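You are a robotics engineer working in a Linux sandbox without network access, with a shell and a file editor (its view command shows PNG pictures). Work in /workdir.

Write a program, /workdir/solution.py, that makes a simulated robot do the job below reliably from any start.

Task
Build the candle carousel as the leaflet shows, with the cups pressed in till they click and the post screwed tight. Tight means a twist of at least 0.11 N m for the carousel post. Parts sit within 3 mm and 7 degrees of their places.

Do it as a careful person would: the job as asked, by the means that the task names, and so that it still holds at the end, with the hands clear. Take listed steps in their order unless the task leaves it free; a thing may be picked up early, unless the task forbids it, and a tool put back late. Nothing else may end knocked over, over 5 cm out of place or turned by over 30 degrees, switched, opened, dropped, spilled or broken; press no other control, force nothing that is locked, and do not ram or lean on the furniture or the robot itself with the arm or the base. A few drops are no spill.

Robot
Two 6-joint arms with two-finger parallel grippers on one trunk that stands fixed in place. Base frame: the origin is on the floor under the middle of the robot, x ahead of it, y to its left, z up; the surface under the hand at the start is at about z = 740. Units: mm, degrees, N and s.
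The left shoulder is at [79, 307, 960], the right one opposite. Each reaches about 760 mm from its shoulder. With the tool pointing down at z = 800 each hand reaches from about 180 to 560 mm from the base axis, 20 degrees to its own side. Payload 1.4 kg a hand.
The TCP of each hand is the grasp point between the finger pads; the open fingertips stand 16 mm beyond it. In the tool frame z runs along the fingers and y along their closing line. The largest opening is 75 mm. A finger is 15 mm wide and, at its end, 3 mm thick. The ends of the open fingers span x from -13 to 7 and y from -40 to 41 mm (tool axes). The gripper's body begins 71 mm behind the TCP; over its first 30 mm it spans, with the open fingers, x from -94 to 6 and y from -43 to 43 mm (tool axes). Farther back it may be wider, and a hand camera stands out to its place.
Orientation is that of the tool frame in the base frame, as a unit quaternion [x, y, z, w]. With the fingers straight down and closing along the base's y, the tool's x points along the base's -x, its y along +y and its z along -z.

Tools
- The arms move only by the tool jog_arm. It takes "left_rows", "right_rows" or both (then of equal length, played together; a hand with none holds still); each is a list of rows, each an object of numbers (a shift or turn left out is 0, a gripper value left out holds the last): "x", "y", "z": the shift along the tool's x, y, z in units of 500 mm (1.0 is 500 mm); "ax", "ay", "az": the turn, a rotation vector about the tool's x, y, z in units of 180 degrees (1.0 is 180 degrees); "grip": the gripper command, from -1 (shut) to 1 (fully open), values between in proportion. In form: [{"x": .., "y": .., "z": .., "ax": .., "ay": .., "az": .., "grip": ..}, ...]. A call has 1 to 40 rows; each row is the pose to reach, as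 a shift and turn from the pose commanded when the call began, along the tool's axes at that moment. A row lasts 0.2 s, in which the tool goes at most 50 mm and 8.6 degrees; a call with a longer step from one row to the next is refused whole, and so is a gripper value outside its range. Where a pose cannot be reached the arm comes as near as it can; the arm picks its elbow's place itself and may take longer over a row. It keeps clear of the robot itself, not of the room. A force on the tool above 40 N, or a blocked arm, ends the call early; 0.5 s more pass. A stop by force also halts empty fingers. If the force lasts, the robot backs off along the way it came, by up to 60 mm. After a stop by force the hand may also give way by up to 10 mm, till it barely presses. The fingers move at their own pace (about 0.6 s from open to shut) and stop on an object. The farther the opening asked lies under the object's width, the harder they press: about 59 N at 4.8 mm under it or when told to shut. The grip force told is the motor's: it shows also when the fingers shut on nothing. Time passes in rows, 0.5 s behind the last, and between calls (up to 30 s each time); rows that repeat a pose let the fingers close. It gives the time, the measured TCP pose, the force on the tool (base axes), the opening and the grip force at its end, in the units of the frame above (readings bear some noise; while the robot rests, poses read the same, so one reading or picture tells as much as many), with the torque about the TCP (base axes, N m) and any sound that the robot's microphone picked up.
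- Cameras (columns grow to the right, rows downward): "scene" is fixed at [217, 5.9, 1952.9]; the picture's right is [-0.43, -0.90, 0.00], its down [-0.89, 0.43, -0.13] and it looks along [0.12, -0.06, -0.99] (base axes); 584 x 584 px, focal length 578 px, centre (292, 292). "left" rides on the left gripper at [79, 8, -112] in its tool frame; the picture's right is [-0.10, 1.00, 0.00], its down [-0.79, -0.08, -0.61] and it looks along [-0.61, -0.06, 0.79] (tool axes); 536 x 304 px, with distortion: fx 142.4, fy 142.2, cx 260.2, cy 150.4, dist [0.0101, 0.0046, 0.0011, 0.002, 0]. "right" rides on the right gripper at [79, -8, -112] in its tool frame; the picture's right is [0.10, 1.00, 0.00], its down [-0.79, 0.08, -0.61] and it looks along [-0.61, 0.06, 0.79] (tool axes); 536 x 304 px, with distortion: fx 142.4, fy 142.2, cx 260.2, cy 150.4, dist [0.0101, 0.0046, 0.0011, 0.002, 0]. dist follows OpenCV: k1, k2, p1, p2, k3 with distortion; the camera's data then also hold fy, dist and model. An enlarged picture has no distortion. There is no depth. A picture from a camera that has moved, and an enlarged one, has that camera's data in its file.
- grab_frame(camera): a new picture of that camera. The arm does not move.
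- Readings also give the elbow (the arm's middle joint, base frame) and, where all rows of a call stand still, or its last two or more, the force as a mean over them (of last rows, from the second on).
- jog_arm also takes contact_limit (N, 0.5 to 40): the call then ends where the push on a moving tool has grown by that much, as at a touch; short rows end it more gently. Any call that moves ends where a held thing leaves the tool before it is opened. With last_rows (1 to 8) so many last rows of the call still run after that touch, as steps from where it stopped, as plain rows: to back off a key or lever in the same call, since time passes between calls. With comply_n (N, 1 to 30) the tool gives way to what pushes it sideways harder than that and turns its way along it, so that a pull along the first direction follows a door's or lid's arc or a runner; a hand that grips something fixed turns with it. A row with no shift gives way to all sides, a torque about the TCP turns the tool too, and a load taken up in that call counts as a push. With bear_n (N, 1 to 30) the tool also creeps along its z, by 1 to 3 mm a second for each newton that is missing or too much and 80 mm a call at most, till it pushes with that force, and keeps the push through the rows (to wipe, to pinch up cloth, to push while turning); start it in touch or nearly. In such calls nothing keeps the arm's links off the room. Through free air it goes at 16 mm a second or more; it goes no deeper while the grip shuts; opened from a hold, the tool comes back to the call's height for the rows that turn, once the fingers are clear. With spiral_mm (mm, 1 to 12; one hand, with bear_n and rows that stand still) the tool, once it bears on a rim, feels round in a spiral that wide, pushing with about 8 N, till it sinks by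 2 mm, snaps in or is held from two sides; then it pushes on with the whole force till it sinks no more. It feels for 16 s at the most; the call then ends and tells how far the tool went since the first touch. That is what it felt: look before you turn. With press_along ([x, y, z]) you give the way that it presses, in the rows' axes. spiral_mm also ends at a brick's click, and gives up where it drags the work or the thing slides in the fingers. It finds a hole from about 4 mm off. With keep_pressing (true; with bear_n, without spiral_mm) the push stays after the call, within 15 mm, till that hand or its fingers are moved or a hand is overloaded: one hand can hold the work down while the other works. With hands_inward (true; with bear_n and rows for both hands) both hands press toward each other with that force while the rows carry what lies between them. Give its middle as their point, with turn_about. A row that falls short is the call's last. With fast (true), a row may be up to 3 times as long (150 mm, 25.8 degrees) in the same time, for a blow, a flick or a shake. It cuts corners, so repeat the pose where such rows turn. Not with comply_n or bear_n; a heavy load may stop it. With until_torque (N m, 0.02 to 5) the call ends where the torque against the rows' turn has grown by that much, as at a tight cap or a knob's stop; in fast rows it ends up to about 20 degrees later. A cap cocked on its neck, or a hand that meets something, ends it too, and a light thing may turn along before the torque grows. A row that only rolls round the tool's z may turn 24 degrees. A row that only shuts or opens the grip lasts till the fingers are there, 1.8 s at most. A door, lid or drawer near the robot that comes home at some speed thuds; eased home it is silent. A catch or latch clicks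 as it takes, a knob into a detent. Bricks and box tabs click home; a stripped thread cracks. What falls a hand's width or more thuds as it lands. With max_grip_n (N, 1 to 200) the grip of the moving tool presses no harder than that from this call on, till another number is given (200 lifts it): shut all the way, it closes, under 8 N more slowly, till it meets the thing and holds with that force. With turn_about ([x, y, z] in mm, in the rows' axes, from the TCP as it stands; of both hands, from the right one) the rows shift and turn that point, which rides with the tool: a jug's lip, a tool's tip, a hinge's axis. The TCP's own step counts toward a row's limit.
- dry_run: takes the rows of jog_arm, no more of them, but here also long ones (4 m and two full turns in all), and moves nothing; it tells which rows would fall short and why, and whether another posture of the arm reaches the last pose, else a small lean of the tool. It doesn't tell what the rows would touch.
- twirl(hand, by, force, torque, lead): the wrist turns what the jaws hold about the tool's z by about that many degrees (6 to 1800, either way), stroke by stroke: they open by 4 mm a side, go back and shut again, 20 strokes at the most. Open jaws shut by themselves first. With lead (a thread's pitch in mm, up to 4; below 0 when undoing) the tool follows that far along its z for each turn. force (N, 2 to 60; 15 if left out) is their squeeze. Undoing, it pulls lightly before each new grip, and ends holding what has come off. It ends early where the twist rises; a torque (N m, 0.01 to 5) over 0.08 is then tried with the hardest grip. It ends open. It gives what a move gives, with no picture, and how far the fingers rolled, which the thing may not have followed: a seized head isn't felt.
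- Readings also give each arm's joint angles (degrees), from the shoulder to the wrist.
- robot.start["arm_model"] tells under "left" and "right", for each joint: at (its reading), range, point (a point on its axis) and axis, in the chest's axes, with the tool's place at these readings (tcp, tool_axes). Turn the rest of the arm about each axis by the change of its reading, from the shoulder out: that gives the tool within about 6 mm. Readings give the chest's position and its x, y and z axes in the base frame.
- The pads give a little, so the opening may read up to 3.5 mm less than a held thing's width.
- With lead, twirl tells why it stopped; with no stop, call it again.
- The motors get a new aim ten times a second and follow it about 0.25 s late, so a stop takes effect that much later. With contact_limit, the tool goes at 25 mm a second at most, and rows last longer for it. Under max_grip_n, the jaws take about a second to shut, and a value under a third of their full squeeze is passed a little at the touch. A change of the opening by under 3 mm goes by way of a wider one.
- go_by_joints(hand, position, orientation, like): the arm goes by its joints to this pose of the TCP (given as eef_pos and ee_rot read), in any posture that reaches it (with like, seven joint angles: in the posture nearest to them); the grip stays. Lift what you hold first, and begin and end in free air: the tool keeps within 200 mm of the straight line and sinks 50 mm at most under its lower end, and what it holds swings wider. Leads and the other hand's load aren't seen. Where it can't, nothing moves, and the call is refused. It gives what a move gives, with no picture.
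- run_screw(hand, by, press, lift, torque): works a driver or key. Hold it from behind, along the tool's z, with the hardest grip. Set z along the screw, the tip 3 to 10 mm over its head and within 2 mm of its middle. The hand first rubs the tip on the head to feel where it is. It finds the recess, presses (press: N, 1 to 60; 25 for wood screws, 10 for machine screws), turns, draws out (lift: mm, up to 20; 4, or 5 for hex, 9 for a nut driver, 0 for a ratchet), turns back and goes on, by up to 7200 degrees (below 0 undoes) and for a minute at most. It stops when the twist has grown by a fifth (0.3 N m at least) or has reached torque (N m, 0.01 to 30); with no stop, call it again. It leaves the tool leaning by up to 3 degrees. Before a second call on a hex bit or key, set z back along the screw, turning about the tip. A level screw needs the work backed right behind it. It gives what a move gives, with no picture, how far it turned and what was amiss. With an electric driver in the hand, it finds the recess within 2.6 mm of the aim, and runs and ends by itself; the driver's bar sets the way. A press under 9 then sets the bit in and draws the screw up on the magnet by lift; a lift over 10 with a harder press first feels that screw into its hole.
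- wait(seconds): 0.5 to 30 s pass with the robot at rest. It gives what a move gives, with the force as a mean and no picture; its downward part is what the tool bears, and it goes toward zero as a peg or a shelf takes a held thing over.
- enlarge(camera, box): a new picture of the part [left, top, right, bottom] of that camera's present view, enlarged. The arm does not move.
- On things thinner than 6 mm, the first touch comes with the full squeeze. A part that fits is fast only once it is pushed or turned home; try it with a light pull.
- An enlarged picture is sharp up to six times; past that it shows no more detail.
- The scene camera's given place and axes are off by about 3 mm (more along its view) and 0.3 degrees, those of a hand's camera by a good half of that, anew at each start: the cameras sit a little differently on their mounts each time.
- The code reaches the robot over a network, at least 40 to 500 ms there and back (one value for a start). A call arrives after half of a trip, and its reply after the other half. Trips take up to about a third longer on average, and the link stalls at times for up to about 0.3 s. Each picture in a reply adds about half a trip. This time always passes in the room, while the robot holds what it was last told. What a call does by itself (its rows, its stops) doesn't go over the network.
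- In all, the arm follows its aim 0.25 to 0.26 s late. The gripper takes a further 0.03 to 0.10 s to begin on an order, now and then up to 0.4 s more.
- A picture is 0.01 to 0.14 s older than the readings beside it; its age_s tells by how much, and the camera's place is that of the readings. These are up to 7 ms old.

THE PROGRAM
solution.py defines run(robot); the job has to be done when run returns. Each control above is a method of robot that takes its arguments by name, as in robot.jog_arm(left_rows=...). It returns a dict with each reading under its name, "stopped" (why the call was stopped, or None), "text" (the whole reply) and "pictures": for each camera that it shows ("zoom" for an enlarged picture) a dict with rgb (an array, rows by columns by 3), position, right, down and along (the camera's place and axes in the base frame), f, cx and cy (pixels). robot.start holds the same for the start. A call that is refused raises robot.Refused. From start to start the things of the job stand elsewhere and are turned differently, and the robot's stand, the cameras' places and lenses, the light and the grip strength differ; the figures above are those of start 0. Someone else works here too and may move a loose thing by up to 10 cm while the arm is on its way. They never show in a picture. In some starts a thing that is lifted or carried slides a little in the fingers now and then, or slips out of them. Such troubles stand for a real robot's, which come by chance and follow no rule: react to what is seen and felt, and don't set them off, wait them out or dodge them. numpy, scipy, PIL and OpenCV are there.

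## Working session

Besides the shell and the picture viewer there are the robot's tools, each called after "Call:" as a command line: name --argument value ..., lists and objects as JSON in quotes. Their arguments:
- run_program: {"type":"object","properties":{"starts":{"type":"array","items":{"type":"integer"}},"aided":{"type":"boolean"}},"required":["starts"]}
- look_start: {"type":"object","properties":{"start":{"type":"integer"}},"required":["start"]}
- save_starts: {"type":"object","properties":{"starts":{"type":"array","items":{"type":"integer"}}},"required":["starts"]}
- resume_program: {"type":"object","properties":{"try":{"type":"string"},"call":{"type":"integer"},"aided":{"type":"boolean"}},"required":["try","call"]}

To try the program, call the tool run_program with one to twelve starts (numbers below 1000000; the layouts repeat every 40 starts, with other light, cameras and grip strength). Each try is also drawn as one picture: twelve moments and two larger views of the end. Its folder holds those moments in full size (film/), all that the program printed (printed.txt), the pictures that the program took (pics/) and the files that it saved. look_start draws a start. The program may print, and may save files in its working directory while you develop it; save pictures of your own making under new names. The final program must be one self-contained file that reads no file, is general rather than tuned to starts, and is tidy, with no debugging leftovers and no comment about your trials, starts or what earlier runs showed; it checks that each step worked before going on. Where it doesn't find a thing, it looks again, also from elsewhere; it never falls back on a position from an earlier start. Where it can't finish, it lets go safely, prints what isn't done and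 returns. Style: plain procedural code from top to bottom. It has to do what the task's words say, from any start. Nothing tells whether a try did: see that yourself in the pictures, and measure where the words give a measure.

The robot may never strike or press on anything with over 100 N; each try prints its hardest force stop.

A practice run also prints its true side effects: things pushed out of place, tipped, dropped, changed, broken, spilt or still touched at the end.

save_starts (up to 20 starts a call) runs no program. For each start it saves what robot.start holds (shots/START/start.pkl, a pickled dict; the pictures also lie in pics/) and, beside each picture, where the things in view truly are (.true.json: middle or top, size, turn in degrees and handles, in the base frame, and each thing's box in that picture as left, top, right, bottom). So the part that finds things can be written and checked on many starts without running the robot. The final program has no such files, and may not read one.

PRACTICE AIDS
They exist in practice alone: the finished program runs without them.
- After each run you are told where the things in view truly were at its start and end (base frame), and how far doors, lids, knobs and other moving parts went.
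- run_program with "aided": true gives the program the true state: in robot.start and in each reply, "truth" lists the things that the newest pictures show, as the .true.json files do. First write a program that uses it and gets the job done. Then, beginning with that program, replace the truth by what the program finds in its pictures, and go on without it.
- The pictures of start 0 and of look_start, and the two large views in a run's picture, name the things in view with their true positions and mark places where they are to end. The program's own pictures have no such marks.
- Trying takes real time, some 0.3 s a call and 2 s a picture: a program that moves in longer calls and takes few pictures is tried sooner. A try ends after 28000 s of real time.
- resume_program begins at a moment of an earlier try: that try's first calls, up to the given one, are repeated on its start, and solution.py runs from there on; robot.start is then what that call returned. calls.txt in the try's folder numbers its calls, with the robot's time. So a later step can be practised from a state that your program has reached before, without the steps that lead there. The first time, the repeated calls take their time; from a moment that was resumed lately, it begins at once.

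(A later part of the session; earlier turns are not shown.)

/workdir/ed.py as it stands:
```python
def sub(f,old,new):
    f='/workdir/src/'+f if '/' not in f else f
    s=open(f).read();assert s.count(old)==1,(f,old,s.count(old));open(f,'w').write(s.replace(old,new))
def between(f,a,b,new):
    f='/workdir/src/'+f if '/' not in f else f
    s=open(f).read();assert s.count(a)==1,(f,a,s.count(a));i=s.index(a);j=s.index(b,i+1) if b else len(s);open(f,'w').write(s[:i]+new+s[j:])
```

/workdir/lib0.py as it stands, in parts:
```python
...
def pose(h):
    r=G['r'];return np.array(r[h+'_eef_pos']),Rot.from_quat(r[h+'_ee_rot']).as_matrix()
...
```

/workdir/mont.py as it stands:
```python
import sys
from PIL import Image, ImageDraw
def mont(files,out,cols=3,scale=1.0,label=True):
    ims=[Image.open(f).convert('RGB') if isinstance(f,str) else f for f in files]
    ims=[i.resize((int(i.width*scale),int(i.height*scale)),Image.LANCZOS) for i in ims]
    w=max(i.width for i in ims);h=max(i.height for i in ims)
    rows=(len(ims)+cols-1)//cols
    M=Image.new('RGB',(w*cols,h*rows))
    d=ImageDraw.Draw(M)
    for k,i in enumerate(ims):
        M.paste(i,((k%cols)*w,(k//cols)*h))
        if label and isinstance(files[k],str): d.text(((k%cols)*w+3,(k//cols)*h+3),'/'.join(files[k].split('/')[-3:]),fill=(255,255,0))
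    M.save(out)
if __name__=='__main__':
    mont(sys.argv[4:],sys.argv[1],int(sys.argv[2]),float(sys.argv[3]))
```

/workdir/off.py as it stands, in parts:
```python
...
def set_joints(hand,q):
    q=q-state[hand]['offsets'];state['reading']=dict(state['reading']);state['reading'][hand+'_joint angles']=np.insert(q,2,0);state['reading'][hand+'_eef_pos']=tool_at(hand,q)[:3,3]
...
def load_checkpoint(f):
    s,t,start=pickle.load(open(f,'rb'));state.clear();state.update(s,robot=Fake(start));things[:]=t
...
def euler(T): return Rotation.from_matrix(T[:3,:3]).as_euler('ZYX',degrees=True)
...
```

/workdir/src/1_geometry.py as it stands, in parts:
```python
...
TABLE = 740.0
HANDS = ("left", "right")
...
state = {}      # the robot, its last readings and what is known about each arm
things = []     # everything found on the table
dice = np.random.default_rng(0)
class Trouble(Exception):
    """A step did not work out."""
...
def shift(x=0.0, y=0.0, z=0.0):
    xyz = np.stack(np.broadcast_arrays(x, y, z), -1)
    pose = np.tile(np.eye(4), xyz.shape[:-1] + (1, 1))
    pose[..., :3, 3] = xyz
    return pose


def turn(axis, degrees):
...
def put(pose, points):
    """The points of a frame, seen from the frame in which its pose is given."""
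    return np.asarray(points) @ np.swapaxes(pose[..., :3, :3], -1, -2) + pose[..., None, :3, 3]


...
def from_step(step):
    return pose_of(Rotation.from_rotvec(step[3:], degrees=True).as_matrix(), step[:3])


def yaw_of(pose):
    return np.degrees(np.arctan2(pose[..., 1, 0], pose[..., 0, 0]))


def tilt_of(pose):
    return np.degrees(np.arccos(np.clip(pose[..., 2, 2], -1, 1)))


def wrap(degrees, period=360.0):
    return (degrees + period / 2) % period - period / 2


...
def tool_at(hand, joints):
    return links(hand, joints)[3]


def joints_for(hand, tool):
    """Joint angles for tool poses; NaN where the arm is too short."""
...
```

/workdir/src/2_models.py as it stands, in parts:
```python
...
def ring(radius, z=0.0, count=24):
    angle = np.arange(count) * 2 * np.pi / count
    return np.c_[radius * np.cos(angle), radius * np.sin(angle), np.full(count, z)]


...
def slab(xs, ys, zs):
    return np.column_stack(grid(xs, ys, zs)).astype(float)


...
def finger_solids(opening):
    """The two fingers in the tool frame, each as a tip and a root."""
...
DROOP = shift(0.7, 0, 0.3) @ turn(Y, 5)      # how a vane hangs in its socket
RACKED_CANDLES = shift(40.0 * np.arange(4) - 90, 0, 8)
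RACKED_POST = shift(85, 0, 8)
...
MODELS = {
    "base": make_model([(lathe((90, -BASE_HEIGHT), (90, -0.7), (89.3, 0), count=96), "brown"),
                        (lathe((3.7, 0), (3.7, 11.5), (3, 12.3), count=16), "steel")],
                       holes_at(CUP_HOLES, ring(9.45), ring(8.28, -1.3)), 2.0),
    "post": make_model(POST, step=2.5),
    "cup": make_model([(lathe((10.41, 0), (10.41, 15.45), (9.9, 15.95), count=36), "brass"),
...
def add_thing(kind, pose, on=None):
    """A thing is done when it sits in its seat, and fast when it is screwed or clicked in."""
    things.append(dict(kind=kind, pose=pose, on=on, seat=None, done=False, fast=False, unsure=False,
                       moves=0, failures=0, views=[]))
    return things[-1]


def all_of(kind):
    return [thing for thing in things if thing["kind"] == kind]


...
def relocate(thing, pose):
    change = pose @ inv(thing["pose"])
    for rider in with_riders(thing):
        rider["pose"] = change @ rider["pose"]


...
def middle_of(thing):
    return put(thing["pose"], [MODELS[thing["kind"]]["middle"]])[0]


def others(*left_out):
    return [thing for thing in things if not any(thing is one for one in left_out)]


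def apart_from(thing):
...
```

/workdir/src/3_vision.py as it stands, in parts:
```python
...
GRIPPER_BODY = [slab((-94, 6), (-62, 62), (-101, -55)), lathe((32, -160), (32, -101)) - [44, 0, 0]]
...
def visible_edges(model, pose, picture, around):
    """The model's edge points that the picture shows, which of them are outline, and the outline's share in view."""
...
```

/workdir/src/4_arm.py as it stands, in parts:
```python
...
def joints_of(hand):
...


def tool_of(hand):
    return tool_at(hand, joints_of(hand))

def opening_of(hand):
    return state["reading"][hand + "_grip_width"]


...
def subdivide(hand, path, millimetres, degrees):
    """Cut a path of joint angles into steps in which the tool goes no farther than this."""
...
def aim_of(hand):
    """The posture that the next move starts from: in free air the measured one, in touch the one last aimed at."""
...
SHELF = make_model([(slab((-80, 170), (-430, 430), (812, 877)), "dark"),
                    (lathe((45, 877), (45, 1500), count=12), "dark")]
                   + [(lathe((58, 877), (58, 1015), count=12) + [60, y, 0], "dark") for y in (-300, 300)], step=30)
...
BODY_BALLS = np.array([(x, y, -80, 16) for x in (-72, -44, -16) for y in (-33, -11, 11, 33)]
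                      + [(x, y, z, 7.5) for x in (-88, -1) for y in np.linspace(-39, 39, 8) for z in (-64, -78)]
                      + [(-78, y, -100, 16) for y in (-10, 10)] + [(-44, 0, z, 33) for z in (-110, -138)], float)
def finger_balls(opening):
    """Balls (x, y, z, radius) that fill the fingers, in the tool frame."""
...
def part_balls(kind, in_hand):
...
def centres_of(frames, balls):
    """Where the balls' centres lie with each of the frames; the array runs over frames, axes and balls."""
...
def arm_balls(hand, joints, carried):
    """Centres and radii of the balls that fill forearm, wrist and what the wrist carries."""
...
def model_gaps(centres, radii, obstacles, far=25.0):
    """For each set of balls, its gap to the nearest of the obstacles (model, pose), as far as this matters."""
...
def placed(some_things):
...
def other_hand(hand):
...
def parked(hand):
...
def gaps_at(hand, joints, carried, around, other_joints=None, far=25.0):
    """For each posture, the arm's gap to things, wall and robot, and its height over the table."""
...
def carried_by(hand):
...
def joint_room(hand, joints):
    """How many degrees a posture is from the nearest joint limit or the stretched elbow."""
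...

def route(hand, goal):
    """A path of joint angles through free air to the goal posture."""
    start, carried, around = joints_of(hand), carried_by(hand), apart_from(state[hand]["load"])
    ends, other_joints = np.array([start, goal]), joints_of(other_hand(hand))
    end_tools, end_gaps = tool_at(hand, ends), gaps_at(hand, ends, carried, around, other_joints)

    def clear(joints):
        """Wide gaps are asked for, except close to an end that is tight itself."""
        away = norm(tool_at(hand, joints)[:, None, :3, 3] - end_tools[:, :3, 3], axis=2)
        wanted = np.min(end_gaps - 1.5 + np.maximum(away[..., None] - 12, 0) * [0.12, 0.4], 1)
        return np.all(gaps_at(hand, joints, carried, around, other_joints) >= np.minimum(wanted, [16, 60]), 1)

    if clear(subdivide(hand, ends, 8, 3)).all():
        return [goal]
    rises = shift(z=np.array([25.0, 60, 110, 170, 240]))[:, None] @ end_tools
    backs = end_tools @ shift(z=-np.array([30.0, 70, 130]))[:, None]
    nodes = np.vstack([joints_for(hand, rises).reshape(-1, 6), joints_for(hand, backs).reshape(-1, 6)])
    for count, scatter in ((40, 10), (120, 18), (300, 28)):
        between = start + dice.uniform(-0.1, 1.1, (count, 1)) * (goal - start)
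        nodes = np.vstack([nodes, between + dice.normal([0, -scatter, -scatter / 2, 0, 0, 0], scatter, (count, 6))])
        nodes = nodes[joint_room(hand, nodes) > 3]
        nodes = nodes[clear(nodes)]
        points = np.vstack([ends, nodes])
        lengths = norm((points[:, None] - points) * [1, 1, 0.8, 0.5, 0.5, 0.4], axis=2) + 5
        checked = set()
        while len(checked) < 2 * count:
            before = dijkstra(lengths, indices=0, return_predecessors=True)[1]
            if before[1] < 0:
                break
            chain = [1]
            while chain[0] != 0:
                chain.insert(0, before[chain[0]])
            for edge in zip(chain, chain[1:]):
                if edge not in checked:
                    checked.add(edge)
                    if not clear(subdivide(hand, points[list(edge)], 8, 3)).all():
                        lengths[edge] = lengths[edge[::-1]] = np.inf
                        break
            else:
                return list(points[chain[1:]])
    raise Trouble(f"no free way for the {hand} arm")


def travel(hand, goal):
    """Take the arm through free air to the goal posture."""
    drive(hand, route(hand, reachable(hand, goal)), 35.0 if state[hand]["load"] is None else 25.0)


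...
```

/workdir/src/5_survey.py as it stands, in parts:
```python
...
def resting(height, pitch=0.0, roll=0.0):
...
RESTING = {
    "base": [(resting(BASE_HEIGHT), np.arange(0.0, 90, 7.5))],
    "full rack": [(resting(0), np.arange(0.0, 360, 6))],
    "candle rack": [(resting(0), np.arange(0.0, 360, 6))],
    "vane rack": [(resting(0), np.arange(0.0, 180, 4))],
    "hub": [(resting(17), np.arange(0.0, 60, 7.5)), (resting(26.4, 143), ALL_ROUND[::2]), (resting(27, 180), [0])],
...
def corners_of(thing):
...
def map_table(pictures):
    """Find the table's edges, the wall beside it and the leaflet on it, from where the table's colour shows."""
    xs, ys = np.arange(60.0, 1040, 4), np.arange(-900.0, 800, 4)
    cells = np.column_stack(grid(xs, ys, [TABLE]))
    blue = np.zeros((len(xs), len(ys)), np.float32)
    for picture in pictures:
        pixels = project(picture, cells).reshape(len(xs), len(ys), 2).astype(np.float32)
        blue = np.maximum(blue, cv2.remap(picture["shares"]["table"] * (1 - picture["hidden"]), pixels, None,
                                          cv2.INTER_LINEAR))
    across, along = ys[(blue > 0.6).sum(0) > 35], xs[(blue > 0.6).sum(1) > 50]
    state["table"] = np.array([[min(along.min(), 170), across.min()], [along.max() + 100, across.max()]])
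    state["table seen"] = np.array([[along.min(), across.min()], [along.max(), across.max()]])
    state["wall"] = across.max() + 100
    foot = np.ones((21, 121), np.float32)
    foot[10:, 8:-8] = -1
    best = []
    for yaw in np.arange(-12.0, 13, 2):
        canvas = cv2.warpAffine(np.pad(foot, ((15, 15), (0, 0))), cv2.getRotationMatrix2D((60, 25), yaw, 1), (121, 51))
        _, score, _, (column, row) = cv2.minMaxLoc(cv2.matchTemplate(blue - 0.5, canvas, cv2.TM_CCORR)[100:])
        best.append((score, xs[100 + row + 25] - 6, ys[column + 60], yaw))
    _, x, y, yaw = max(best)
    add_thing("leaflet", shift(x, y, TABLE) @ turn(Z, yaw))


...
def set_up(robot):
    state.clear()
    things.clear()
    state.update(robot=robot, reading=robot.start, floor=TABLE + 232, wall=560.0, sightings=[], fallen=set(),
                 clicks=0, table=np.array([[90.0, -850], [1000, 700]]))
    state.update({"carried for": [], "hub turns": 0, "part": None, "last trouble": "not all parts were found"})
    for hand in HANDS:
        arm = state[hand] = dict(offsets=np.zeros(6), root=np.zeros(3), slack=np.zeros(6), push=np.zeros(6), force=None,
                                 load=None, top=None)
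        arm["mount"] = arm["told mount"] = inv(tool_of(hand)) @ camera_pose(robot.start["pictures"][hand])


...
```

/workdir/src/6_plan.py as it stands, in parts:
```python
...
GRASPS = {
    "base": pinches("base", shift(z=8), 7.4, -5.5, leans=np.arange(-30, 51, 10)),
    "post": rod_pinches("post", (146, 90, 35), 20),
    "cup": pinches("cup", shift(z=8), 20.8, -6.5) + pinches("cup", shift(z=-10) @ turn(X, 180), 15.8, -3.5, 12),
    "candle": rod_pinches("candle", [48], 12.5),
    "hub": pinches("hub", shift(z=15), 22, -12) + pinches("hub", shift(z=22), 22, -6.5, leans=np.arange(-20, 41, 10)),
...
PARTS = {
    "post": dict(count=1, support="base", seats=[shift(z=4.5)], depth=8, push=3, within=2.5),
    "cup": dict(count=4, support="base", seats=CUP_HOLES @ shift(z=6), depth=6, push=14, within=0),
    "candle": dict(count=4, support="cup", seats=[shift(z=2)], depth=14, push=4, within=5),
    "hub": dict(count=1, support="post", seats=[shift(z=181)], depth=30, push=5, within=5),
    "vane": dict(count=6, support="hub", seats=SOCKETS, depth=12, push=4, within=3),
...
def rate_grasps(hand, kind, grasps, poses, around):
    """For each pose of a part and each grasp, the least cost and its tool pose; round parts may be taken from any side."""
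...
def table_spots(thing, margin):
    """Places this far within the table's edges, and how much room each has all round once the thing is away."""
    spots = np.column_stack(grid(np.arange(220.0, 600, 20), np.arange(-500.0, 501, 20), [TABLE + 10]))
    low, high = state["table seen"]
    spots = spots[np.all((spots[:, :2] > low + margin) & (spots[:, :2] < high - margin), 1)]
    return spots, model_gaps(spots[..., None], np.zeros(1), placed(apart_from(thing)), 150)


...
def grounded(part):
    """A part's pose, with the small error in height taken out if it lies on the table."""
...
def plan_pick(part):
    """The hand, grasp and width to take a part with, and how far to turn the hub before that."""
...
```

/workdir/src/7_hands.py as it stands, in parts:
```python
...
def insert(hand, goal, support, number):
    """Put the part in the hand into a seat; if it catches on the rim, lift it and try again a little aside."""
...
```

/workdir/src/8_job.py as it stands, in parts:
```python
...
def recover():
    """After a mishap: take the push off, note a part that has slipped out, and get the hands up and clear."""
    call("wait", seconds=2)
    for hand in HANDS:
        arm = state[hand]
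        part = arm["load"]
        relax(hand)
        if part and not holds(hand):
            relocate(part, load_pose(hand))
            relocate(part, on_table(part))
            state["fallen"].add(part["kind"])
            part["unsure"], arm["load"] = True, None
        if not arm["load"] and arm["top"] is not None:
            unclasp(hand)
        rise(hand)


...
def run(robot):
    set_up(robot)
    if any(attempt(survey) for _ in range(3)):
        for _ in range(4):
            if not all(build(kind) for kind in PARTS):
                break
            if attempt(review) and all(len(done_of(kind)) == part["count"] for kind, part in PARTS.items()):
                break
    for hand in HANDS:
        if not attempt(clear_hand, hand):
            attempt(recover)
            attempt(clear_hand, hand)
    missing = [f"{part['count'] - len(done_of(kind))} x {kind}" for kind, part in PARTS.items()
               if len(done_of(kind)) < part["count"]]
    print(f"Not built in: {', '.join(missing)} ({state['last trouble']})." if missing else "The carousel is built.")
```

```bash
cd /workdir; python - <<'E'
from ed import *
sub('5_survey.py','''    things.clear()
    for hand in HANDS:
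        follow''','''    things.clear()
    state["floor"] = TABLE + 232
    for hand in HANDS:
        follow''')
sub('5_survey.py',"reading=robot.start, floor=TABLE + 232, wall","reading=robot.start, wall")
sub('8_job.py','''    call("wait", seconds=2)
''','''    call("wait", seconds=2)
    state["hub turns"] = 0
''')
E
cat > sim.py <<'E'
"""kinematic stand-in for the robot with fake perception: finds planner dead ends.  python sim.py first last [drop p] [move p]"""
import os;os.environ['OMP_NUM_THREADS']=os.environ['OPENBLAS_NUM_THREADS']='1'
exec(open('/workdir/off.py').read())
import traceback
W=[];S={};START=pickle.load(open('/workdir/shots/9/start.pkl','rb'))
def log(*a): print(f"[{S['calls']}]",*a,file=S['log'],flush=True)
def checkpoint(name):
    if S.get('keep'): pickle.dump(({k:v for k,v in state.items() if k!='robot'},things,START),open(f"/tmp/sim/cp{S['seed']}_{S['calls']}.pkl",'wb'))
def print(*a,**k):
    import builtins
    if 'file' in k: builtins.print(*a,**k)
    else: S['said']=a[0]
def noise(mm,deg): return from_step(np.r_[R.normal(0,mm,3),R.normal(0,deg,3)])
def riders(t): return [t]+[r for o in W if o['on'] is t for r in riders(o)]
def move_true(t,pose):
    c=pose@inv(t['pose'])
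    for r in riders(t): r['pose']=c@r['pose']
def gap_true(kind,pose,rest):
    b=part_balls(kind,np.eye(4));return model_gaps(centres_of(pose,b),b[:,3],placed(rest),40)[0]
def layout():
    W.clear();U=R.uniform;b=np.array([U(355,600),U(-175,70)]);left=b[1]+U(585,655);front=min(U(100,270),b[0]-220)
    def add(kind,make,gap=12):
        for _ in range(500):
            p=make();c=put(p,MODELS[kind]['corners'])
            if c[:,0].min()>max(front+20,150) and c[:,1].max()<left-30 and c[:,1].min()>left-1230 and gap_true(kind,p,W)>gap and (kind not in PARTS or min(norm(c.mean(0)[:2]-[60,300*s]) for s in(1,-1))<675): break
        W.append(dict(kind=kind,pose=p,on=None,fast=False));return W[-1]
    at=lambda x,y,yaw,rest:shift(x,y)@turn(Z,yaw)@rest
    add('base',lambda:at(*b,U(0,360),resting(20)));add('leaflet',lambda:at(max(b[0]+U(160,320),610),b[1]+U(-90,90),U(-5,5),resting(0)))
    c=add('candle rack',lambda:at(np.clip(b[0]+U(-100,120),330,580),b[1]+U(170,350),U(-115,-65),resting(0)),20)
    v=add('vane rack',lambda:at(np.clip(b[0]+U(-80,100),330,560),b[1]-U(240,400),U(85,97),resting(0)),20)
    add('hub',lambda:at(b[0]-U(30,200),b[1]-U(40,360),U(0,360),resting(17)),20)
    for _ in range(4): add('cup',lambda:at(c['pose'][0,3]+U(-230,190),c['pose'][1,3]+U(-420,200),0,resting(12)),20)
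    for k in range(6):
        r=R.random() if k==0 else 1
        if r<.35: W.append(dict(kind='vane',pose=v['pose']@shift(50.*R.integers(6)-125,0,25.6)@turn(Z,R.choice([90,-90]))@DROOP,on=None,fast=False));continue
        rest=RESTING['vane'][2 if r<.45 else 0][0]
        add('vane',lambda:at(v['pose'][0,3]+U(-220,130),v['pose'][1,3]+U(-220,330),U(0,360),rest)@shift(-32))
    for kind,seat in [('post',RACKED_POST)]+[('candle',s) for s in RACKED_CANDLES]: W.append(dict(kind=kind,pose=c['pose']@seat,on=c,fast=False))
    S['table']=np.array([[front,left-1260],[front+700,left]])
class Robot:
    start=START
    class Refused(Exception): pass
def call(control,**k): S['calls']+=1;return state['reading']
def seats_true(t):
    if t['kind'] not in PARTS: return []
    p=PARTS[t['kind']];return [(s,s['pose']@seat) for s in W if s['kind']==p['support'] and (s['on'] or s['kind']=='base') for seat in p['seats']]
def seat_under(t):
    for s,g in seats_true(t):
        e=inv(g)@t['pose']
        if norm(e[:2,3])<3 and -30<e[2,3]<PARTS[t['kind']]['depth'] and tilt_of(e)<9 and (t['kind']!='vane' or abs(yaw_of(e))<9): return s,g,e[2,3]
def fall(t,wild=False):
    kind=t['kind'];ways=[r for r,_ in RESTING[kind]][:3 if kind=='vane' else 9];up=t['pose'][2,:3]
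    if kind in('post','candle') and tilt_of(t['pose'])>8 or wild and kind in('post','candle'): rest=ways[0]
    elif wild: rest=ways[R.choice(len(ways))] if R.random()<.5 else ways[0]
    elif kind=='vane' and 15<tilt_of(t['pose'])<40: rest=ways[0]
    else: rest=max(ways,key=lambda r:r[2,:3]@up)
    axis=2 if kind in('post','candle') and abs(rest[2,2])<.5 else 0
    head=lambda p:np.degrees(np.arctan2(p[1,axis],p[0,axis]))
    for k in range(300):
        p=turn(Z,head(t['pose'])-head(rest)+R.normal(0,90 if wild else 1.5))@rest;m=middle_of(t)+R.normal(0,40 if wild else 1+k/10,3)
        p=shift(*(m-put(p,[MODELS[kind]['middle']])[0])[:2])@p
        if gap_true(kind,p,[o for o in W if not any(o is r for r in riders(t))])>-1: break
    move_true(t,p)
def let_go(hand,wild=False):
    t=S['held'].pop(hand)[0];u=None if wild else seat_under(t)
    if t['kind']=='base' : move_true(t,shift(*t['pose'][:2,3],760)@turn(Z,yaw_of(t['pose'])));return
    if u and u[2]<3:
        s,g,_=u;p=g@(DROOP if t['kind']=='vane' else turn(Z,yaw_of(inv(g)@t['pose'])));t['on']=s
        if t['kind']=='post': p=p@shift(z=-4.5*min(S['screwed']/1080,1));t['fast']=S['screwed']>=1080
        move_true(t,p)
    else:
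        low=corners_of(t)[:,2].min()-TABLE
        if low>14: S['events'].append(f"drop-{t['kind']}");log('SIM dropped',t['kind'],low)
        t['on']=None;fall(t,low>25)
def set_width(hand,w): state['reading']=dict(state['reading']);state['reading'][hand+'_grip_width']=w
def set_fingers(hand,opening,squeeze=200):
    S['calls']+=1
    if opening>0:
        if hand in S['held']: let_go(hand)
        set_width(hand,min(opening,75));return opening
    tool=tool_of(hand);pad=put(tool,slab((-4,0,4),(-4,0,4),(4,8,12,15)))
    c=[t for t in W if t['kind'] in GRASPS and model_gaps(pad.T[None],np.zeros(len(pad)),placed([t]))[0]<0]
    if not c: set_width(hand,0.);return 0.
    t=min(c,key=lambda t:t['kind']=='base');S['picks']+=1;S['turning']=t['kind']=='post' and t['on'] is not None and t['on']['kind']=='base' and state['part']['kind']=='post' and state['part']['on'] is all_of('base')[0] and not state['part']['done']
    if t['kind']=='post' and t['fast'] and not S['turning']: t=t['on']
    in_hand=inv(tool)@t['pose'];seated=t['on'] is not None and t['kind'] in('hub','post') and t['on']['kind']!='candle rack'
    if not seated and t['kind']!='base':
        k=3 if R.random()<.12 else 1;in_hand=shift(z=10)@shift(R.normal(0,.9*k),0,R.normal(0,.8*k))@from_step(np.r_[0,0,0,R.normal(0,[.6,1.2*k,.8])])@shift(z=-10)@in_hand
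    S['picks']-=seated;t['on']=None;S['held'][hand]=t,in_hand;S['jam']=None;set_width(hand,state[hand]['width']-1.2)
def follow(hand,path,pace=35.,force=None,**options):
    arm=state[hand];S['calls']+=1;path=subdivide(hand,[aim_of(hand),*path],8,3);assert np.isfinite(path).all();stopped=None
    held=S['held'].get(hand);end=path[-1];tool=tool_at(hand,end)@noise(.4,.1)
    if held and S.get('turning'):
        turned=-sum(wrap(np.diff(yaw_of(tool_at(hand,path)@held[1]))));S['screwed']+=turned
        if S['screwed']>1080 and options: stopped='the torque grew'
    elif held:
        t=held[0];move_true(t,tool@held[1]);u=seat_under(t)
        if u:
            if S['jam'] is None: S['jam']=R.random()<.15 and state[hand]['load'] is not None
            floor=PARTS[t['kind']]['depth']*.6 if S['jam'] else 0
            tool=shift(z=max(0,floor-u[2]))@tool
            if t['kind']=='cup' and (force or 0)>5 and not S['jam']: state['clicks']+=1;t['fast']=True
        else: S['jam']=None;tool=shift(z=max(0,TABLE-corners_of(t)[:,2].min()))@tool
    b=finger_balls(opening_of(hand));tool=shift(z=max(0,TABLE-(put(tool,b[:,:3])[:,2]-b[:,3]).min()))@tool
    q=joints_for(hand,tool);q=q if np.isfinite(q).all() else end
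    rest=[o for o in W if not(held and any(o is r for r in riders(held[0])))]
    if pace>15 and S['move'] and R.random()<S['move']:
        t=R.choice([o for o in rest if o['kind'] in GRASPS and not o['on'] and abs(corners_of(o)[:,2].min()-TABLE)<3 and not any(o is h[0] for h in S['held'].values())] or [None])
        for _ in range(20 if t else 0):
            p=shift(*R.uniform(-70,70,2))@t['pose']
            if gap_true(t['kind'],p,[o for o in W if not any(o is r for r in riders(t))])>15 and 200<p[0,3]<620 and abs(p[1,3])<S['table'][1,1]-80: move_true(t,p);S['events'].append('moved-'+t['kind']);log('SIM moved',t['kind']);break
    balls=np.vstack([finger_balls(opening_of(hand)+3*bool(held)),BODY_BALLS]+([part_balls(held[0]['kind'],held[1])] if held and pace>15 else []))
    c,r=arm_balls(hand,np.vstack([path[1:-1] if force is None else np.zeros((0,6)),q]),balls)
    g=model_gaps(c,r,placed(rest),1).min()
    if g<-2.2:
        k=min(rest,key=lambda o:model_gaps(c,r,placed([o]),1).min())['kind'];S['events'].append(f'hit-{k}{g:.0f}');log('SIM hit',k,g,'pace',pace)
    set_joints(hand,q);arm.update(aim=end,force=None if stopped else force)
    if held:
        move_true(held[0],tool_of(hand)@held[1])
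        if pace>15 and held[0]['kind']!='base' and state[hand]['load'] and R.random()<S['drop']:
            move_true(held[0],tool_at(hand,path[R.integers(len(path))])@held[1]);let_go(hand,True);set_width(hand,0.);stopped='the held thing left the tool'
    return stopped
def snap(camera,points,margin=8.):
    S['calls']+=1;S['pics']+=1
    if camera not in HANDS: return dict(eye=shift(400,0,1900)@turn(X,180),f=570.,centre=np.array([600.,600]),fingers=[],hidden=np.zeros((1200,1200),np.uint8))
    tool=tool_of(camera)
    return dict(tool=tool,eye=tool@state[camera]['mount'],f=142.,centre=np.array([260.,150]),hidden=np.zeros((304,536),np.uint8),
                fingers=[ConvexHull(put(tool,c)).equations for c in [s[0] for s in finger_solids(opening_of(camera))]+GRIPPER_BODY])
def share(t,picture):
    k=(id(t),t['pose'].tobytes())
    if k not in picture: picture[k]=visible_edges(MODELS[t['kind']],t['pose'],picture,[o for o in W if o is not t])[2]
    return picture[k]
def alike(t,guess):
    kind=t['kind']
    if kind=='vane': return t['pose']
    period={'base':90,'hub':60,'candle rack':360,'vane rack':180}.get(kind,.01)
    return t['pose']@turn(Z,period*np.round(yaw_of(inv(t['pose'])@guess)/period))
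def fit(model,guess,picture,spread,reach,around=(),axes=None,prior=None):
    kind=[k for k,m in MODELS.items() if m is model][0]
    for t in W:
        if t['kind']==kind:
            p=alike(t,guess)
            if norm(put(p,model['corners'])-put(guess,model['corners']),axis=1).mean()<reach+3: return p@noise(.3,.25),.9*min(1,share(t,picture)/.25)
    return guess,.2
def unexplained(kind,around): return [t for t in W if t['kind']==kind and all(norm(middle_of(t)-middle_of(o))>9 for o in around if o['kind']==kind)]
def recognise(kind,picture,place,around,reach=None,ways=None):
    for t in sorted(unexplained(kind,around),key=lambda t:norm(middle_of(t)-place)):
        ups=[r[2,:3] for r,_ in ways];up=t['pose'][2,:3]
        if abs(middle_of(t)-place)[:2].max()<reach+8 and share(t,picture)>.3 and max(u@up if kind=='vane' else np.cos(np.arccos(np.clip(u[2],-1,1))-np.arccos(np.clip(up[2],-1,1))) for u in ups)>.95:
            S['yaw',kind]=t;return alike(t,shift(*place)@ways[0][0])@noise(1,.5),.9
    return None,0.
def collect(kind,count,pictures):
    for t in unexplained(kind,things):
        if len(all_of(kind))<count and not t['on'] and any(share(t,p)>.5 for p in pictures): add_thing(kind,t['pose']@noise(2,1))
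    return len(all_of(kind))==count
def match_riders(thing,picture):
    t=[t for t in W if t['kind']==thing['kind']][0]
    if norm(middle_of(t)-middle_of(thing))>10 or share(t,picture)<.15: return False
    e=yaw_of(inv(thing['pose'])@alike(t,thing['pose']));relocate(thing,thing['pose']@turn(Z,e));return True
def survey():
    things.clear();state['floor']=TABLE;state['table seen']=S['table'].copy();state['table']=S['table'].copy();state['wall']=S['table'][1,1]+100
    for h in HANDS: set_joints(h,parked(h));state[h]['offsets']=R.normal(0,[1,1.5,1.5,2,2,2]);set_joints(h,parked(h))
    for t in W:
        n=add_thing(t['kind'],t['pose']@noise(1.5,.4) if t['kind']!='base' else t['pose'].copy(),all_of('candle rack')[0] if t['on'] else None);n['done']=t['kind']=='base'
        if t['on']: n['pose']=n['on']['pose']@inv(t['on']['pose'])@t['pose']
    log('layout',' '.join('%s:%d,%d'%(t['kind'],*middle_of(t)[:2]) for t in W if t['kind']!='candle'))
_attempt=attempt
def attempt(step,*a):
    r=_attempt(step,*a)
    if not r: S['events'].append('T:'+state['last trouble'].replace('the ','').replace(' ','_')[:34])
    if S['calls']>6000: raise RuntimeError('too long')
    return r
_turn_hub=turn_hub
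def turn_hub(*a): S['turns']+=1;_turn_hub(*a)
def trial(seed,drop=0,move=0,keep=False):
    global R,dice
    os.makedirs('/tmp/sim',exist_ok=True);R=np.random.default_rng(seed);dice=np.random.default_rng(0);S.clear()
    S.update(seed=seed,keep=keep,calls=0,pics=0,picks=0,turns=0,screwed=0,held={},events=[],drop=drop,move=move,said='',log=open(f'/tmp/sim/{seed}.txt','w'));layout();t0=time.process_time()
    try: run(Robot())
    except Exception as e: log(traceback.format_exc());S['said']='CRASH '+repr(e)[:80]
    ok=all(t['on'] and t['on']['kind']==PARTS[t['kind']]['support'] and (t['fast'] or t['kind'] not in('post','cup')) for t in W if t['kind'] in PARTS) and not S['held']
    ev={}
    for e in S['events']: ev[e]=ev.get(e,0)+1
    return f"{seed} {'ok' if ok else 'FAIL'} c{S['calls']} p{S['picks']} t{S['turns']} {time.process_time()-t0:.0f}s "+' '.join(k+(f'*{n}' if n>1 else '') for k,n in ev.items())+('' if ok and S['said']=='The carousel is built.' else ' || '+S['said'][:110])
if __name__=='__main__':
    from multiprocessing import Pool
    from functools import partial
    a=sys.argv[1:];seeds=range(*map(int,a[0].split('-'))) if '-' in a[0] else list(map(int,a[0].split(',')))
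    with Pool(2) as pool:
        for line in pool.imap_unordered(partial(trial,drop=float(a[1]) if a[1:] else 0,move=float(a[2]) if a[2:] else 0,keep=len(seeds)<5),seeds): print(line,file=sys.stdout,flush=True)
E
timeout 560 python sim.py 0-4
```

```text
0 ok c802 p19 t6 72s 
1 ok c1017 p22 t8 93s drop-post*2 T:post_is_not_where_it_was_seen*2
2 FAIL c28 p1 t0 71s T:no_free_way_for_right_arm*11 || Not built in: 1 x post, 4 x cup, 4 x candle, 1 x hub, 6 x vane (no free way for the right arm).
3 ok c896 p22 t4 93s 
```

```bash
cd /workdir; cut -c1-170 /tmp/sim/2.txt | head -12; grep -B12 -m1 "SIM dropped" /tmp/sim/1.txt | cut -c1-150; ls /tmp/sim
```

```text
[0] layout base:419,-101 leaflet:845,-169 candle rack:379,186 vane rack:366,-411 hub:272,-267 cup:294,83 cup:523,247 cup:283,339 cup:194,-168 vane:400,-434 vane:450,-386 
[7] carry right [ 419.09 -101.87] [240. -40.] 180.0
[18] TROUBLE no free way for the right arm
[19] TROUBLE no free way for the right arm
[20] TROUBLE no free way for the right arm
[21] TROUBLE no free way for the right arm
[22] TROUBLE no free way for the right arm
[23] TROUBLE no free way for the right arm
[24] TROUBLE no free way for the right arm
[25] TROUBLE no free way for the right arm
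[26] TROUBLE no free way for the right arm
[27] TROUBLE no free way for the right arm
[0] layout base:480,57 leaflet:858,114 candle rack:498,287 vane rack:454,-254 hub:358,-70 cup:317,253 cup:594,247 cup:654,-108 cup:378,387 vane:526,-9
[8] carry left [480.4   57.86] [400.  80.] 169.99999999999997
[30] plan post left 3 pick 7 onward 7 finish 7 best pick 7 best finish 1 turn 0.0 tilts 20 20
[40] seat costs [6.]
[57] height by readings 0.8
[57] pushed post 3.0 gap 0.2 height 0.2 clicks 0 [0.2, 0.2, -0.1]
[60] strokes left 27 160.0
[74] stroke  slip 0.1 height 3.6
[84] stroke  slip -0.1 height 3.4
[94] stroke  slip 0.1 height 3.1
[104] stroke  slip 0.1 height 2.3
[112] SIM dropped post 21.56506815743819
0.txt
1.txt
2.txt
3.txt
cp0_156.pkl
cp0_219.pkl
cp0_24.pkl
cp0_246.pkl
cp0_27.pkl
cp0_271.pkl
cp0_298.pkl
cp0_327.pkl
cp0_354.pkl
cp0_381.pkl
cp0_408.pkl
cp0_459.pkl
cp0_476.pkl
cp0_504.pkl
cp0_520.pkl
cp0_53.pkl
cp0_547.pkl
cp0_564.pkl
cp0_592.pkl
cp0_609.pkl
cp0_635.pkl
cp0_654.pkl
cp0_671.pkl
cp0_710.pkl
cp0_729.pkl
cp0_746.pkl
cp0_774.pkl
cp1_117.pkl
cp1_155.pkl
cp1_173.pkl
cp1_187.pkl
cp1_217.pkl
cp1_26.pkl
cp1_260.pkl
cp1_28.pkl
cp1_287.pkl
cp1_310.pkl
cp1_337.pkl
cp1_366.pkl
cp1_396.pkl
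cp1_425.pkl
cp1_452.pkl
cp1_479.pkl
cp1_516.pkl
cp1_536.pkl
cp1_567.pkl
cp1_586.pkl
cp1_60.pkl
cp1_600.pkl
cp1_625.pkl
cp1_643.pkl
cp1_657.pkl
cp1_685.pkl
cp1_702.pkl
cp1_729.pkl
cp1_749.pkl
cp1_766.pkl
cp1_798.pkl
cp1_819.pkl
cp1_836.pkl
cp1_850.pkl
cp1_891.pkl
cp2_19.pkl
cp2_20.pkl
cp2_21.pkl
cp2_22.pkl
cp2_23.pkl
cp2_24.pkl
cp2_25.pkl
cp2_26.pkl
cp2_27.pkl
cp3_0.pkl
cp3_154.pkl
cp3_207.pkl
cp3_248.pkl
cp3_280.pkl
cp3_319.pkl
cp3_348.pkl
cp3_381.pkl
cp3_409.pkl
cp3_428.pkl
cp3_462.pkl
cp3_512.pkl
cp3_531.pkl
cp3_572.pkl
cp3_592.pkl
cp3_610.pkl
cp3_643.pkl
cp3_662.pkl
cp3_678.pkl
cp3_70.pkl
cp3_703.pkl
cp3_722.pkl
cp3_738.pkl
cp3_765.pkl
cp3_794.pkl
cp3_813.pkl
cp3_831.pkl
cp3_859.pkl
```

```bash
cd /workdir; python - <<'E'
from ed import *
between('4_arm.py','def route(','def travel(','''def route(hand, goal):
    """A path of joint angles through free air to the goal posture; where none has wide gaps, narrower ones will do."""
    start, carried, around = joints_of(hand), carried_by(hand), apart_from(state[hand]["load"])
    ends, other_joints = np.array([start, goal]), joints_of(other_hand(hand))
    end_tools, end_gaps = tool_at(hand, ends), gaps_at(hand, ends, carried, around, other_joints)

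    def clear(joints, caution=1.0):
        """Close to an end that is tight itself, less is asked for."""
        away = np.maximum(norm(tool_at(hand, joints)[:, None, :3, 3] - end_tools[:, :3, 3], axis=2) - 12, 0)
        wanted = np.min(end_gaps - 1.5 / caution + caution * away[..., None] * [0.12, 0.4], 1)
        wanted = np.minimum(wanted, caution * np.array([16, 60]))
        return np.all(gaps_at(hand, joints, carried, around, other_joints, 17) >= wanted, 1)

    if clear(subdivide(hand, ends, 8, 3)).all():
        return [goal]
    sideways = shift(*np.vstack([np.zeros(3), ring(50, count=6)]).T)[:, None, None]
    rises = sideways @ shift(z=np.array([10.0, 30, 60, 110, 170, 240]))[:, None] @ end_tools
    backs = end_tools @ shift(z=-np.array([30.0, 70, 130]))[:, None]
    nodes = np.vstack([joints_for(hand, rises[0]).reshape(-1, 6), joints_for(hand, backs).reshape(-1, 6)])
    for count, scatter, caution in ((40, 10, 1), (120, 18, 1), (150, 14, 0.6), (300, 25, 0.35)):
        between = start + dice.uniform(-0.1, 1.1, (count, 1)) * (goal - start)
        nodes = np.vstack([nodes, between + dice.normal([0, -scatter, -scatter / 2, 0, 0, 0], scatter, (count, 6))])
        nodes = np.vstack([nodes, joints_for(hand, rises[1:]).reshape(-1, 6)]) if count == 120 else nodes
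        points = nodes[joint_room(hand, nodes) > 2]
        points = np.vstack([ends, points[clear(points, caution)] if len(points) else points])
        lengths = norm((points[:, None] - points) * [1, 1, 0.8, 0.5, 0.5, 0.4], axis=2) + 5
        lengths += lengths ** 2 / (200 * caution ** 2) * (count > 40)
        checked = set()
        while len(checked) < 2 * count:
            before = dijkstra(lengths, indices=0, return_predecessors=True)[1]
            if before[1] < 0:
                break
            chain = [1]
            while chain[0] != 0:
                chain.insert(0, before[chain[0]])
            for edge in zip(chain, chain[1:]):
                if edge not in checked:
                    checked.add(edge)
                    if not clear(subdivide(hand, points[list(edge)], 8, 3), caution).all():
                        lengths[edge] = lengths[edge[::-1]] = np.inf
                        break
            else:
                log('route', count, len(chain)) if count > 40 else 0  # DEV
                return list(points[chain[1:]])
    raise Trouble(f"no free way for the {hand} arm")


''')
sub('6_plan.py','''    return spots, model_gaps(spots[..., None], np.zeros(1), placed(apart_from(thing)), 150)''','''    shelf = SHELF, shift(z=TABLE - SHELF["corners"][:, 2].min())
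    return spots, model_gaps(spots[..., None], np.zeros(1), placed(apart_from(thing)) + [shelf], 150)''')
sub('/workdir/sim.py',"u=None if wild else seat_under(t)\n","u=None if wild else seat_under(t)\n    if S.get('turning'): u=(*seats_true(t)[0],0);S['turning']=False\n")
E
cat > /tmp/p8.py <<'E'
exec(open('/workdir/off.py').read())
import re
cp=sorted(glob.glob('/workdir/runs/033_start8/cp*.pkl'),key=lambda f:int(re.findall(r'cp(\d+)',f)[0]));print([re.findall(r'cp(\d+)',f)[0] for f in cp][-22:])
E
python /tmp/p8.py; awk -F'[][]' '$2>=640 && $2<=660' runs/033_start8/dev.txt | tr -s ' ' | cut -c1-150; rm /tmp/sim/*; (timeout 3000 python sim.py 0-24 > /tmp/sim_a.txt 2>&1 &)
```

```text
['385', '418', '439', '477', '508', '543', '574', '582', '627', '647', '652', '656', '685', '700', '701', '702', '703', '704', '705', '706', '707', '708']
[640] load vane q 0.98 first 0.98 change [-1.3 -0.4 -0.5 0.5 0.2 -0.1] w 29.4
[640] seat costs [inf inf inf inf inf inf]
[640] table cost 77.0 onward 52.0 [418.92 -4.39 746.2 ] 40.0 77.0
[642] load vane q 0.97 first 0.97 change [-0. -0. 0.1 0. 0. -0.1] w 29.4
[647] CHECKPOINT vane t 1295 real 1609
[650] recognise vane pic 650 [438. 19. 750.] q 0.98 (array([440.1, 18.4, 749.6]), array([ 39., -3., -76.])) t1619
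[650] plan vane left 52 pick 9 onward 43 finish 43 best pick 0 best finish 19 turn 0.0 tilts 21 55
[651] TROUBLE no free way for the left arm
[652] CHECKPOINT vane t 1336 real 1671
[654] recognise vane pic 654 [440. 18. 750.] q 0.97 (array([440.9, 20.2, 749.7]), array([ 40., -3., -76.])) t1674
[654] plan vane left 52 pick 12 onward 43 finish 43 best pick 1 best finish 19 turn 0.0 tilts 21 55
[655] TROUBLE no free way for the left arm
[656] CHECKPOINT vane t 1368 real 1725
[659] recognise vane pic 659 [ 431. -207. 762.] q 0.94 (array([ 429.5, -205.4, 761.3]), array([-161., -1., -35.])) t1734
[659] plan vane right 3 pick 4 onward 27 finish 27 best pick 3 best finish 19 turn 0.0 tilts 13 22
```

```bash
cd /workdir; cat > /tmp/p8.py <<'E'
exec(open('/workdir/off.py').read())
load_checkpoint('/workdir/runs/033_start8/cp652.pkl');state['hub turns']=0
print(all_of('base')[0]['pose'][:3,3],tool_of('left')[:3,3],tool_of('right')[:3,3])
part=[v for v in all_of('vane') if v['moves']][0]
hand,grasp,width,deg=plan_pick(part)
goal=joints_for(hand,shift(z=35)@part['pose']@grasp);print(goal,joints_of(hand))
state['reading']=dict(state['reading']);state['reading'][hand+'_grip_width']=width+12;set_joints('right',parked('right'))
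print(gaps_at(hand,np.array([goal,joints_of(hand)]),carried_by(hand),things))
for k in range(3):
    t=time.time()
    try: print(len(route(hand,goal)))
    except Trouble as e: print(e)
    print(time.time()-t)
E
python /tmp/p8.py; sleep 420; cat /tmp/sim_a.txt
```

```text
[276.86 103.91 761.51] [396.88 -26.31 821.53] [ 298.49 -392.28 1061.45]
plan vane left 52 pick 14 onward 43 finish 43 best pick 4 best finish 19 turn 0.0 tilts 21 55
[ 40.66  38.61  94.43  25.78  89.19 -10.33] [ 52.46  56.4   59.26  66.79  99.6  -74.38]
[[11.3  42.6 ]
 [25.   64.13]]
route 150 4
3
3.4086456298828125
route 150 3
2
3.8019609451293945
route 150 3
2
3.9684529304504395
0 ok c802 p19 t6 81s 
1 ok c813 p20 t5 84s 
2 FAIL c751 p18 t3 79s drop-vane T:a_vane_does_not_sit_well T:no_way_was_found_to_take_vane_to_i*10 || Not built in: 1 x vane (no way was found to take the vane to its place).
3 FAIL c915 p22 t4 119s drop-vane T:a_vane_does_not_sit_well T:no_way_was_found_to_take_vane_to_i*10 || Not built in: 1 x vane (no way was found to take the vane to its place).
4 ok c755 p20 t3 82s 
5 ok c936 p22 t4 95s T:post_is_not_where_it_was_seen*6
7 FAIL c313 p6 t0 10s drop-post hit-post-13 hit-post-8 T:post_is_not_where_it_was_seen T:no_way_was_found_to_take_cup_to_it*9 || Not built in: 1 x cup, 4 x candle, 1 x hub, 6 x vane (no way was found to take the cup to its place).
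6 ok c762 p20 t2 80s 
9 FAIL c574 p15 t0 18s drop-hub T:a_hub_does_not_sit_well T:no_way_was_found_to_take_hub_to_it*8 || Not built in: 1 x hub, 6 x vane (no way was found to take the hub to its place).
8 ok c795 p19 t5 96s 
```

```bash
cd /workdir; cat /tmp/sim_a.txt | tail -n +11 | cut -c1-220; for s in 2 3 7 9; do echo == $s; grep -B7 -m1 "SIM dropped" /tmp/sim/$s.txt | cut -c1-130; done; grep -B3 -m2 "TROUBLE" /tmp/sim/5.txt | cut -c1-130
```

```text
10 ok c781 p19 t5 86s 
12 FAIL c750 p19 t3 91s T:no_way_was_found_to_take_vane_to_i*11 || Not built in: 1 x vane (no way was found to take the vane to its place).
11 FAIL c754 p18 t4 119s T:no_way_was_found_to_take_vane_to_i*11 drop-vane T:a_vane_does_not_sit_well || Not built in: 1 x vane (no way was found to take the vane to its place).
13 FAIL c210 p4 t0 11s drop-post T:post_is_not_where_it_was_seen T:base_is_not_where_it_was_seen*8 || Not built in: 1 x post, 4 x cup, 4 x candle, 1 x hub, 6 x vane (the base is not where it was seen).
15 FAIL c720 p17 t5 76s T:no_way_was_found_to_take_vane_to_i*9 || Not built in: 1 x vane (no way was found to take the vane to its place).
14 ok c837 p21 t6 97s 
16 FAIL c758 p18 t5 107s T:no_way_was_found_to_take_vane_to_i*11 || Not built in: 1 x vane (no way was found to take the vane to its place).
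17 FAIL c810 p20 t5 104s T:no_way_was_found_to_take_vane_to_i*9 || Not built in: 1 x vane (no way was found to take the vane to its place).
== 2
[602] pushed vane 4.0 gap 8.2 height 8.9 clicks 0 [0.8, -1.0, 0.0]
[604] height by readings 9.3
[604] pushed vane 5.6 gap 8.2 height 9.3 clicks 0 [0.8, -1.0, 0.0]
[606] height by readings 9.6
[606] pushed vane 7.2 gap 8.2 height 9.6 clicks 0 [0.8, -1.0, 0.0]
[614] height by readings 0.9
[614] pushed vane 4.0 gap 0.4 height 0.9 clicks 0 [0.8, -1.0, 0.0]
[616] SIM dropped vane 189.86562569085038
== 3
[641] pushed vane 4.0 gap 7.2 height 7.9 clicks 0 [0.8, -1.0, 0.0]
[643] height by readings 8.3
[643] pushed vane 5.6 gap 7.1 height 8.3 clicks 0 [0.8, -1.0, 0.0]
[645] height by readings 8.6
[645] pushed vane 7.2 gap 7.2 height 8.6 clicks 0 [0.8, -1.0, 0.0]
[653] height by readings 1.4
[653] pushed vane 4.0 gap 0.6 height 1.4 clicks 0 [0.8, -1.0, 0.0]
[655] SIM dropped vane 188.53649274635552
== 7
[69] pushed post 3.0 gap 3.6 height 4.1 clicks 0 [0.2, 0.2, -0.1]
[72] height by readings 4.5
[72] pushed post 4.199999999999999 gap 3.6 height 3.9 clicks 0 [0.2, 0.2, -0.1]
[75] height by readings 4.7
[75] pushed post 5.4 gap 3.6 height 4.4 clicks 0 [0.2, 0.2, -0.1]
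[84] height by readings 1.3
[84] pushed post 3.0 gap 0.7 height 1.0 clicks 0 [0.2, 0.2, -0.1]
[86] SIM dropped post 24.421026179462956
== 9
[472] height by readings 0.9
[472] pushed candle 4.0 gap 0.1 height 0.9 clicks 0 [0.8, -1.0, 0.0]
[477] sits candle q 0.90 [ 0.25 -0.23 -0.08] tilt 0.4
[479] plan hub right 2 pick 8 onward 19 finish 19 best pick 0 best finish 15 turn 0.0 tilts 30 30
[489] seat costs [13.]
[507] height by readings 1.1
[507] pushed hub 5.0 gap 0.1 height 1.1 clicks 0 [0.8, -1.0, 0.0]
[509] SIM dropped hub 183.19670487111807
[456] route 120 4
[458] plan hub right 3 pick 3 onward 13 finish 13 best pick 0 best finish 3 turn 0.0 tilts 19 20
[468] seat costs [11.]
[475] TROUBLE the post is not where it was seen
[480] seat costs [14.]
[488] TROUBLE the post is not where it was seen
```

```bash
cd /workdir; pkill -f sim.py; cat /tmp/sim_a.txt | tail -n +19 | cut -c1-160; python - <<'E'
from ed import *
f='/workdir/sim.py'
sub(f,"if norm(e[:2,3])<3 and","if norm(e[:2,3])<14 and")
sub(f,"    if u and u[2]<3:","    if u and u[2]<3.5:")
sub(f,"floor=PARTS[t['kind']]['depth']*.6 if S['jam'] else 0\n","floor=PARTS[t['kind']]['depth']*(.99 if norm((inv(u[1])@t['pose'])[:2,3])>3.2 else .6 if S['jam'] else 0)\n")
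sub(f,"(force or 0)>5 and not S['jam']","(force or 0)>5 and not floor")
sub(f,"    if S['calls']>6000","    if not r and 'first' not in S: S['first']=1;pickle.dump(({k:v for k,v in state.items() if k!='robot'},things,START),open(f\"/tmp/sim/first{S['seed']}.pkl\",'wb'))\n    if S['calls']>6000")
sub(f,"    ev={}\n","    pickle.dump(({k:v for k,v in state.items() if k!='robot'},things,START),open(f'/tmp/sim/end{seed}.pkl','wb'));ev={}\n")
sub(f,"    if S.get('keep'): pickle","    if 0: pickle")
E
cat > /tmp/p9.py <<'E'
# pick feasibility of all vanes in the initial layouts
import sys;sys.argv=sys.argv[:1];__name__='x'
exec(open('/workdir/sim.py').read())
for seed in (11,12,15,16,17):
    R=np.random.default_rng(seed);S.update(calls=0,log=open('/dev/null','w'));layout();set_up(Robot());survey()
    for v in all_of('vane'):
        p=grounded(v);c=[rate_grasps(h,'vane',GRASPS['vane'],[p],others(v))[0].min() for h in HANDS];f=[rate_grasps(h,'vane',GRASPS['vane'],[p],[])[0].min() for h in HANDS]
        if min(c)>40: print(seed,middle_of(v).round(),euler(p).round(),'d %.0f'%norm(p[:2,3]-[60,-300]),'cost',np.round(c),'free',np.round(f),'gap %.0f'%gap_true('vane',p,others(v)),file=sys.stdout)
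E
python /tmp/p9.py; grep -h -m1 -B4 "no way was" /tmp/sim/{12,15,16,17}.txt | cut -c1-150
```

```text
12 [196.  47. 748.] [ 49.  -4. -77.] d 341 cost [inf inf] free [inf inf] gap 27
15 [ 657. -477.  748.] [-136.   -4.  -76.] d 635 cost [inf inf] free [inf inf] gap 29
17 [ 629. -655.  747.] [-107.   -4.  -77.] d 658 cost [inf inf] free [inf inf] gap 16
[525] seat costs [42.]
[539] height by readings 1.6
[539] pushed vane 4.0 gap 0.8 height 1.6 clicks 0 [0.2, 0.2, -0.1]
[544] sits vane q 0.90 [ 1.52 -0.61 -0.37] tilt 5.1
[546] TROUBLE no way was found to take the vane to its place
--
[677] seat costs [38.]
[687] height by readings 1.4
[687] pushed vane 4.0 gap -0.2 height 1.4 clicks 0 [0.8, -1.0, 0.0]
[692] sits vane q 0.90 [ 0.01 -0.29  0.99] tilt 5.6
[694] TROUBLE no way was found to take the vane to its place
--
[466] plan hub right 3 pick 3 onward 9 finish 9 best pick 0 best finish 3 turn 0.0 tilts 20 20
[476] seat costs [9.]
[493] height by readings 1.5
[493] pushed hub 5.0 gap 0.5 height 1.5 clicks 0 [0.8, -1.0, 0.0]
[499] TROUBLE no way was found to take the vane to its place
--
[767] seat costs [37.]
[777] height by readings 1.3
[777] pushed vane 4.0 gap 0.6 height 1.3 clicks 0 [0.8, -1.0, 0.0]
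[782] sits vane q 0.90 [ 0.21 -0.35  0.87] tilt 5.0
[784] TROUBLE no way was found to take the vane to its place
```

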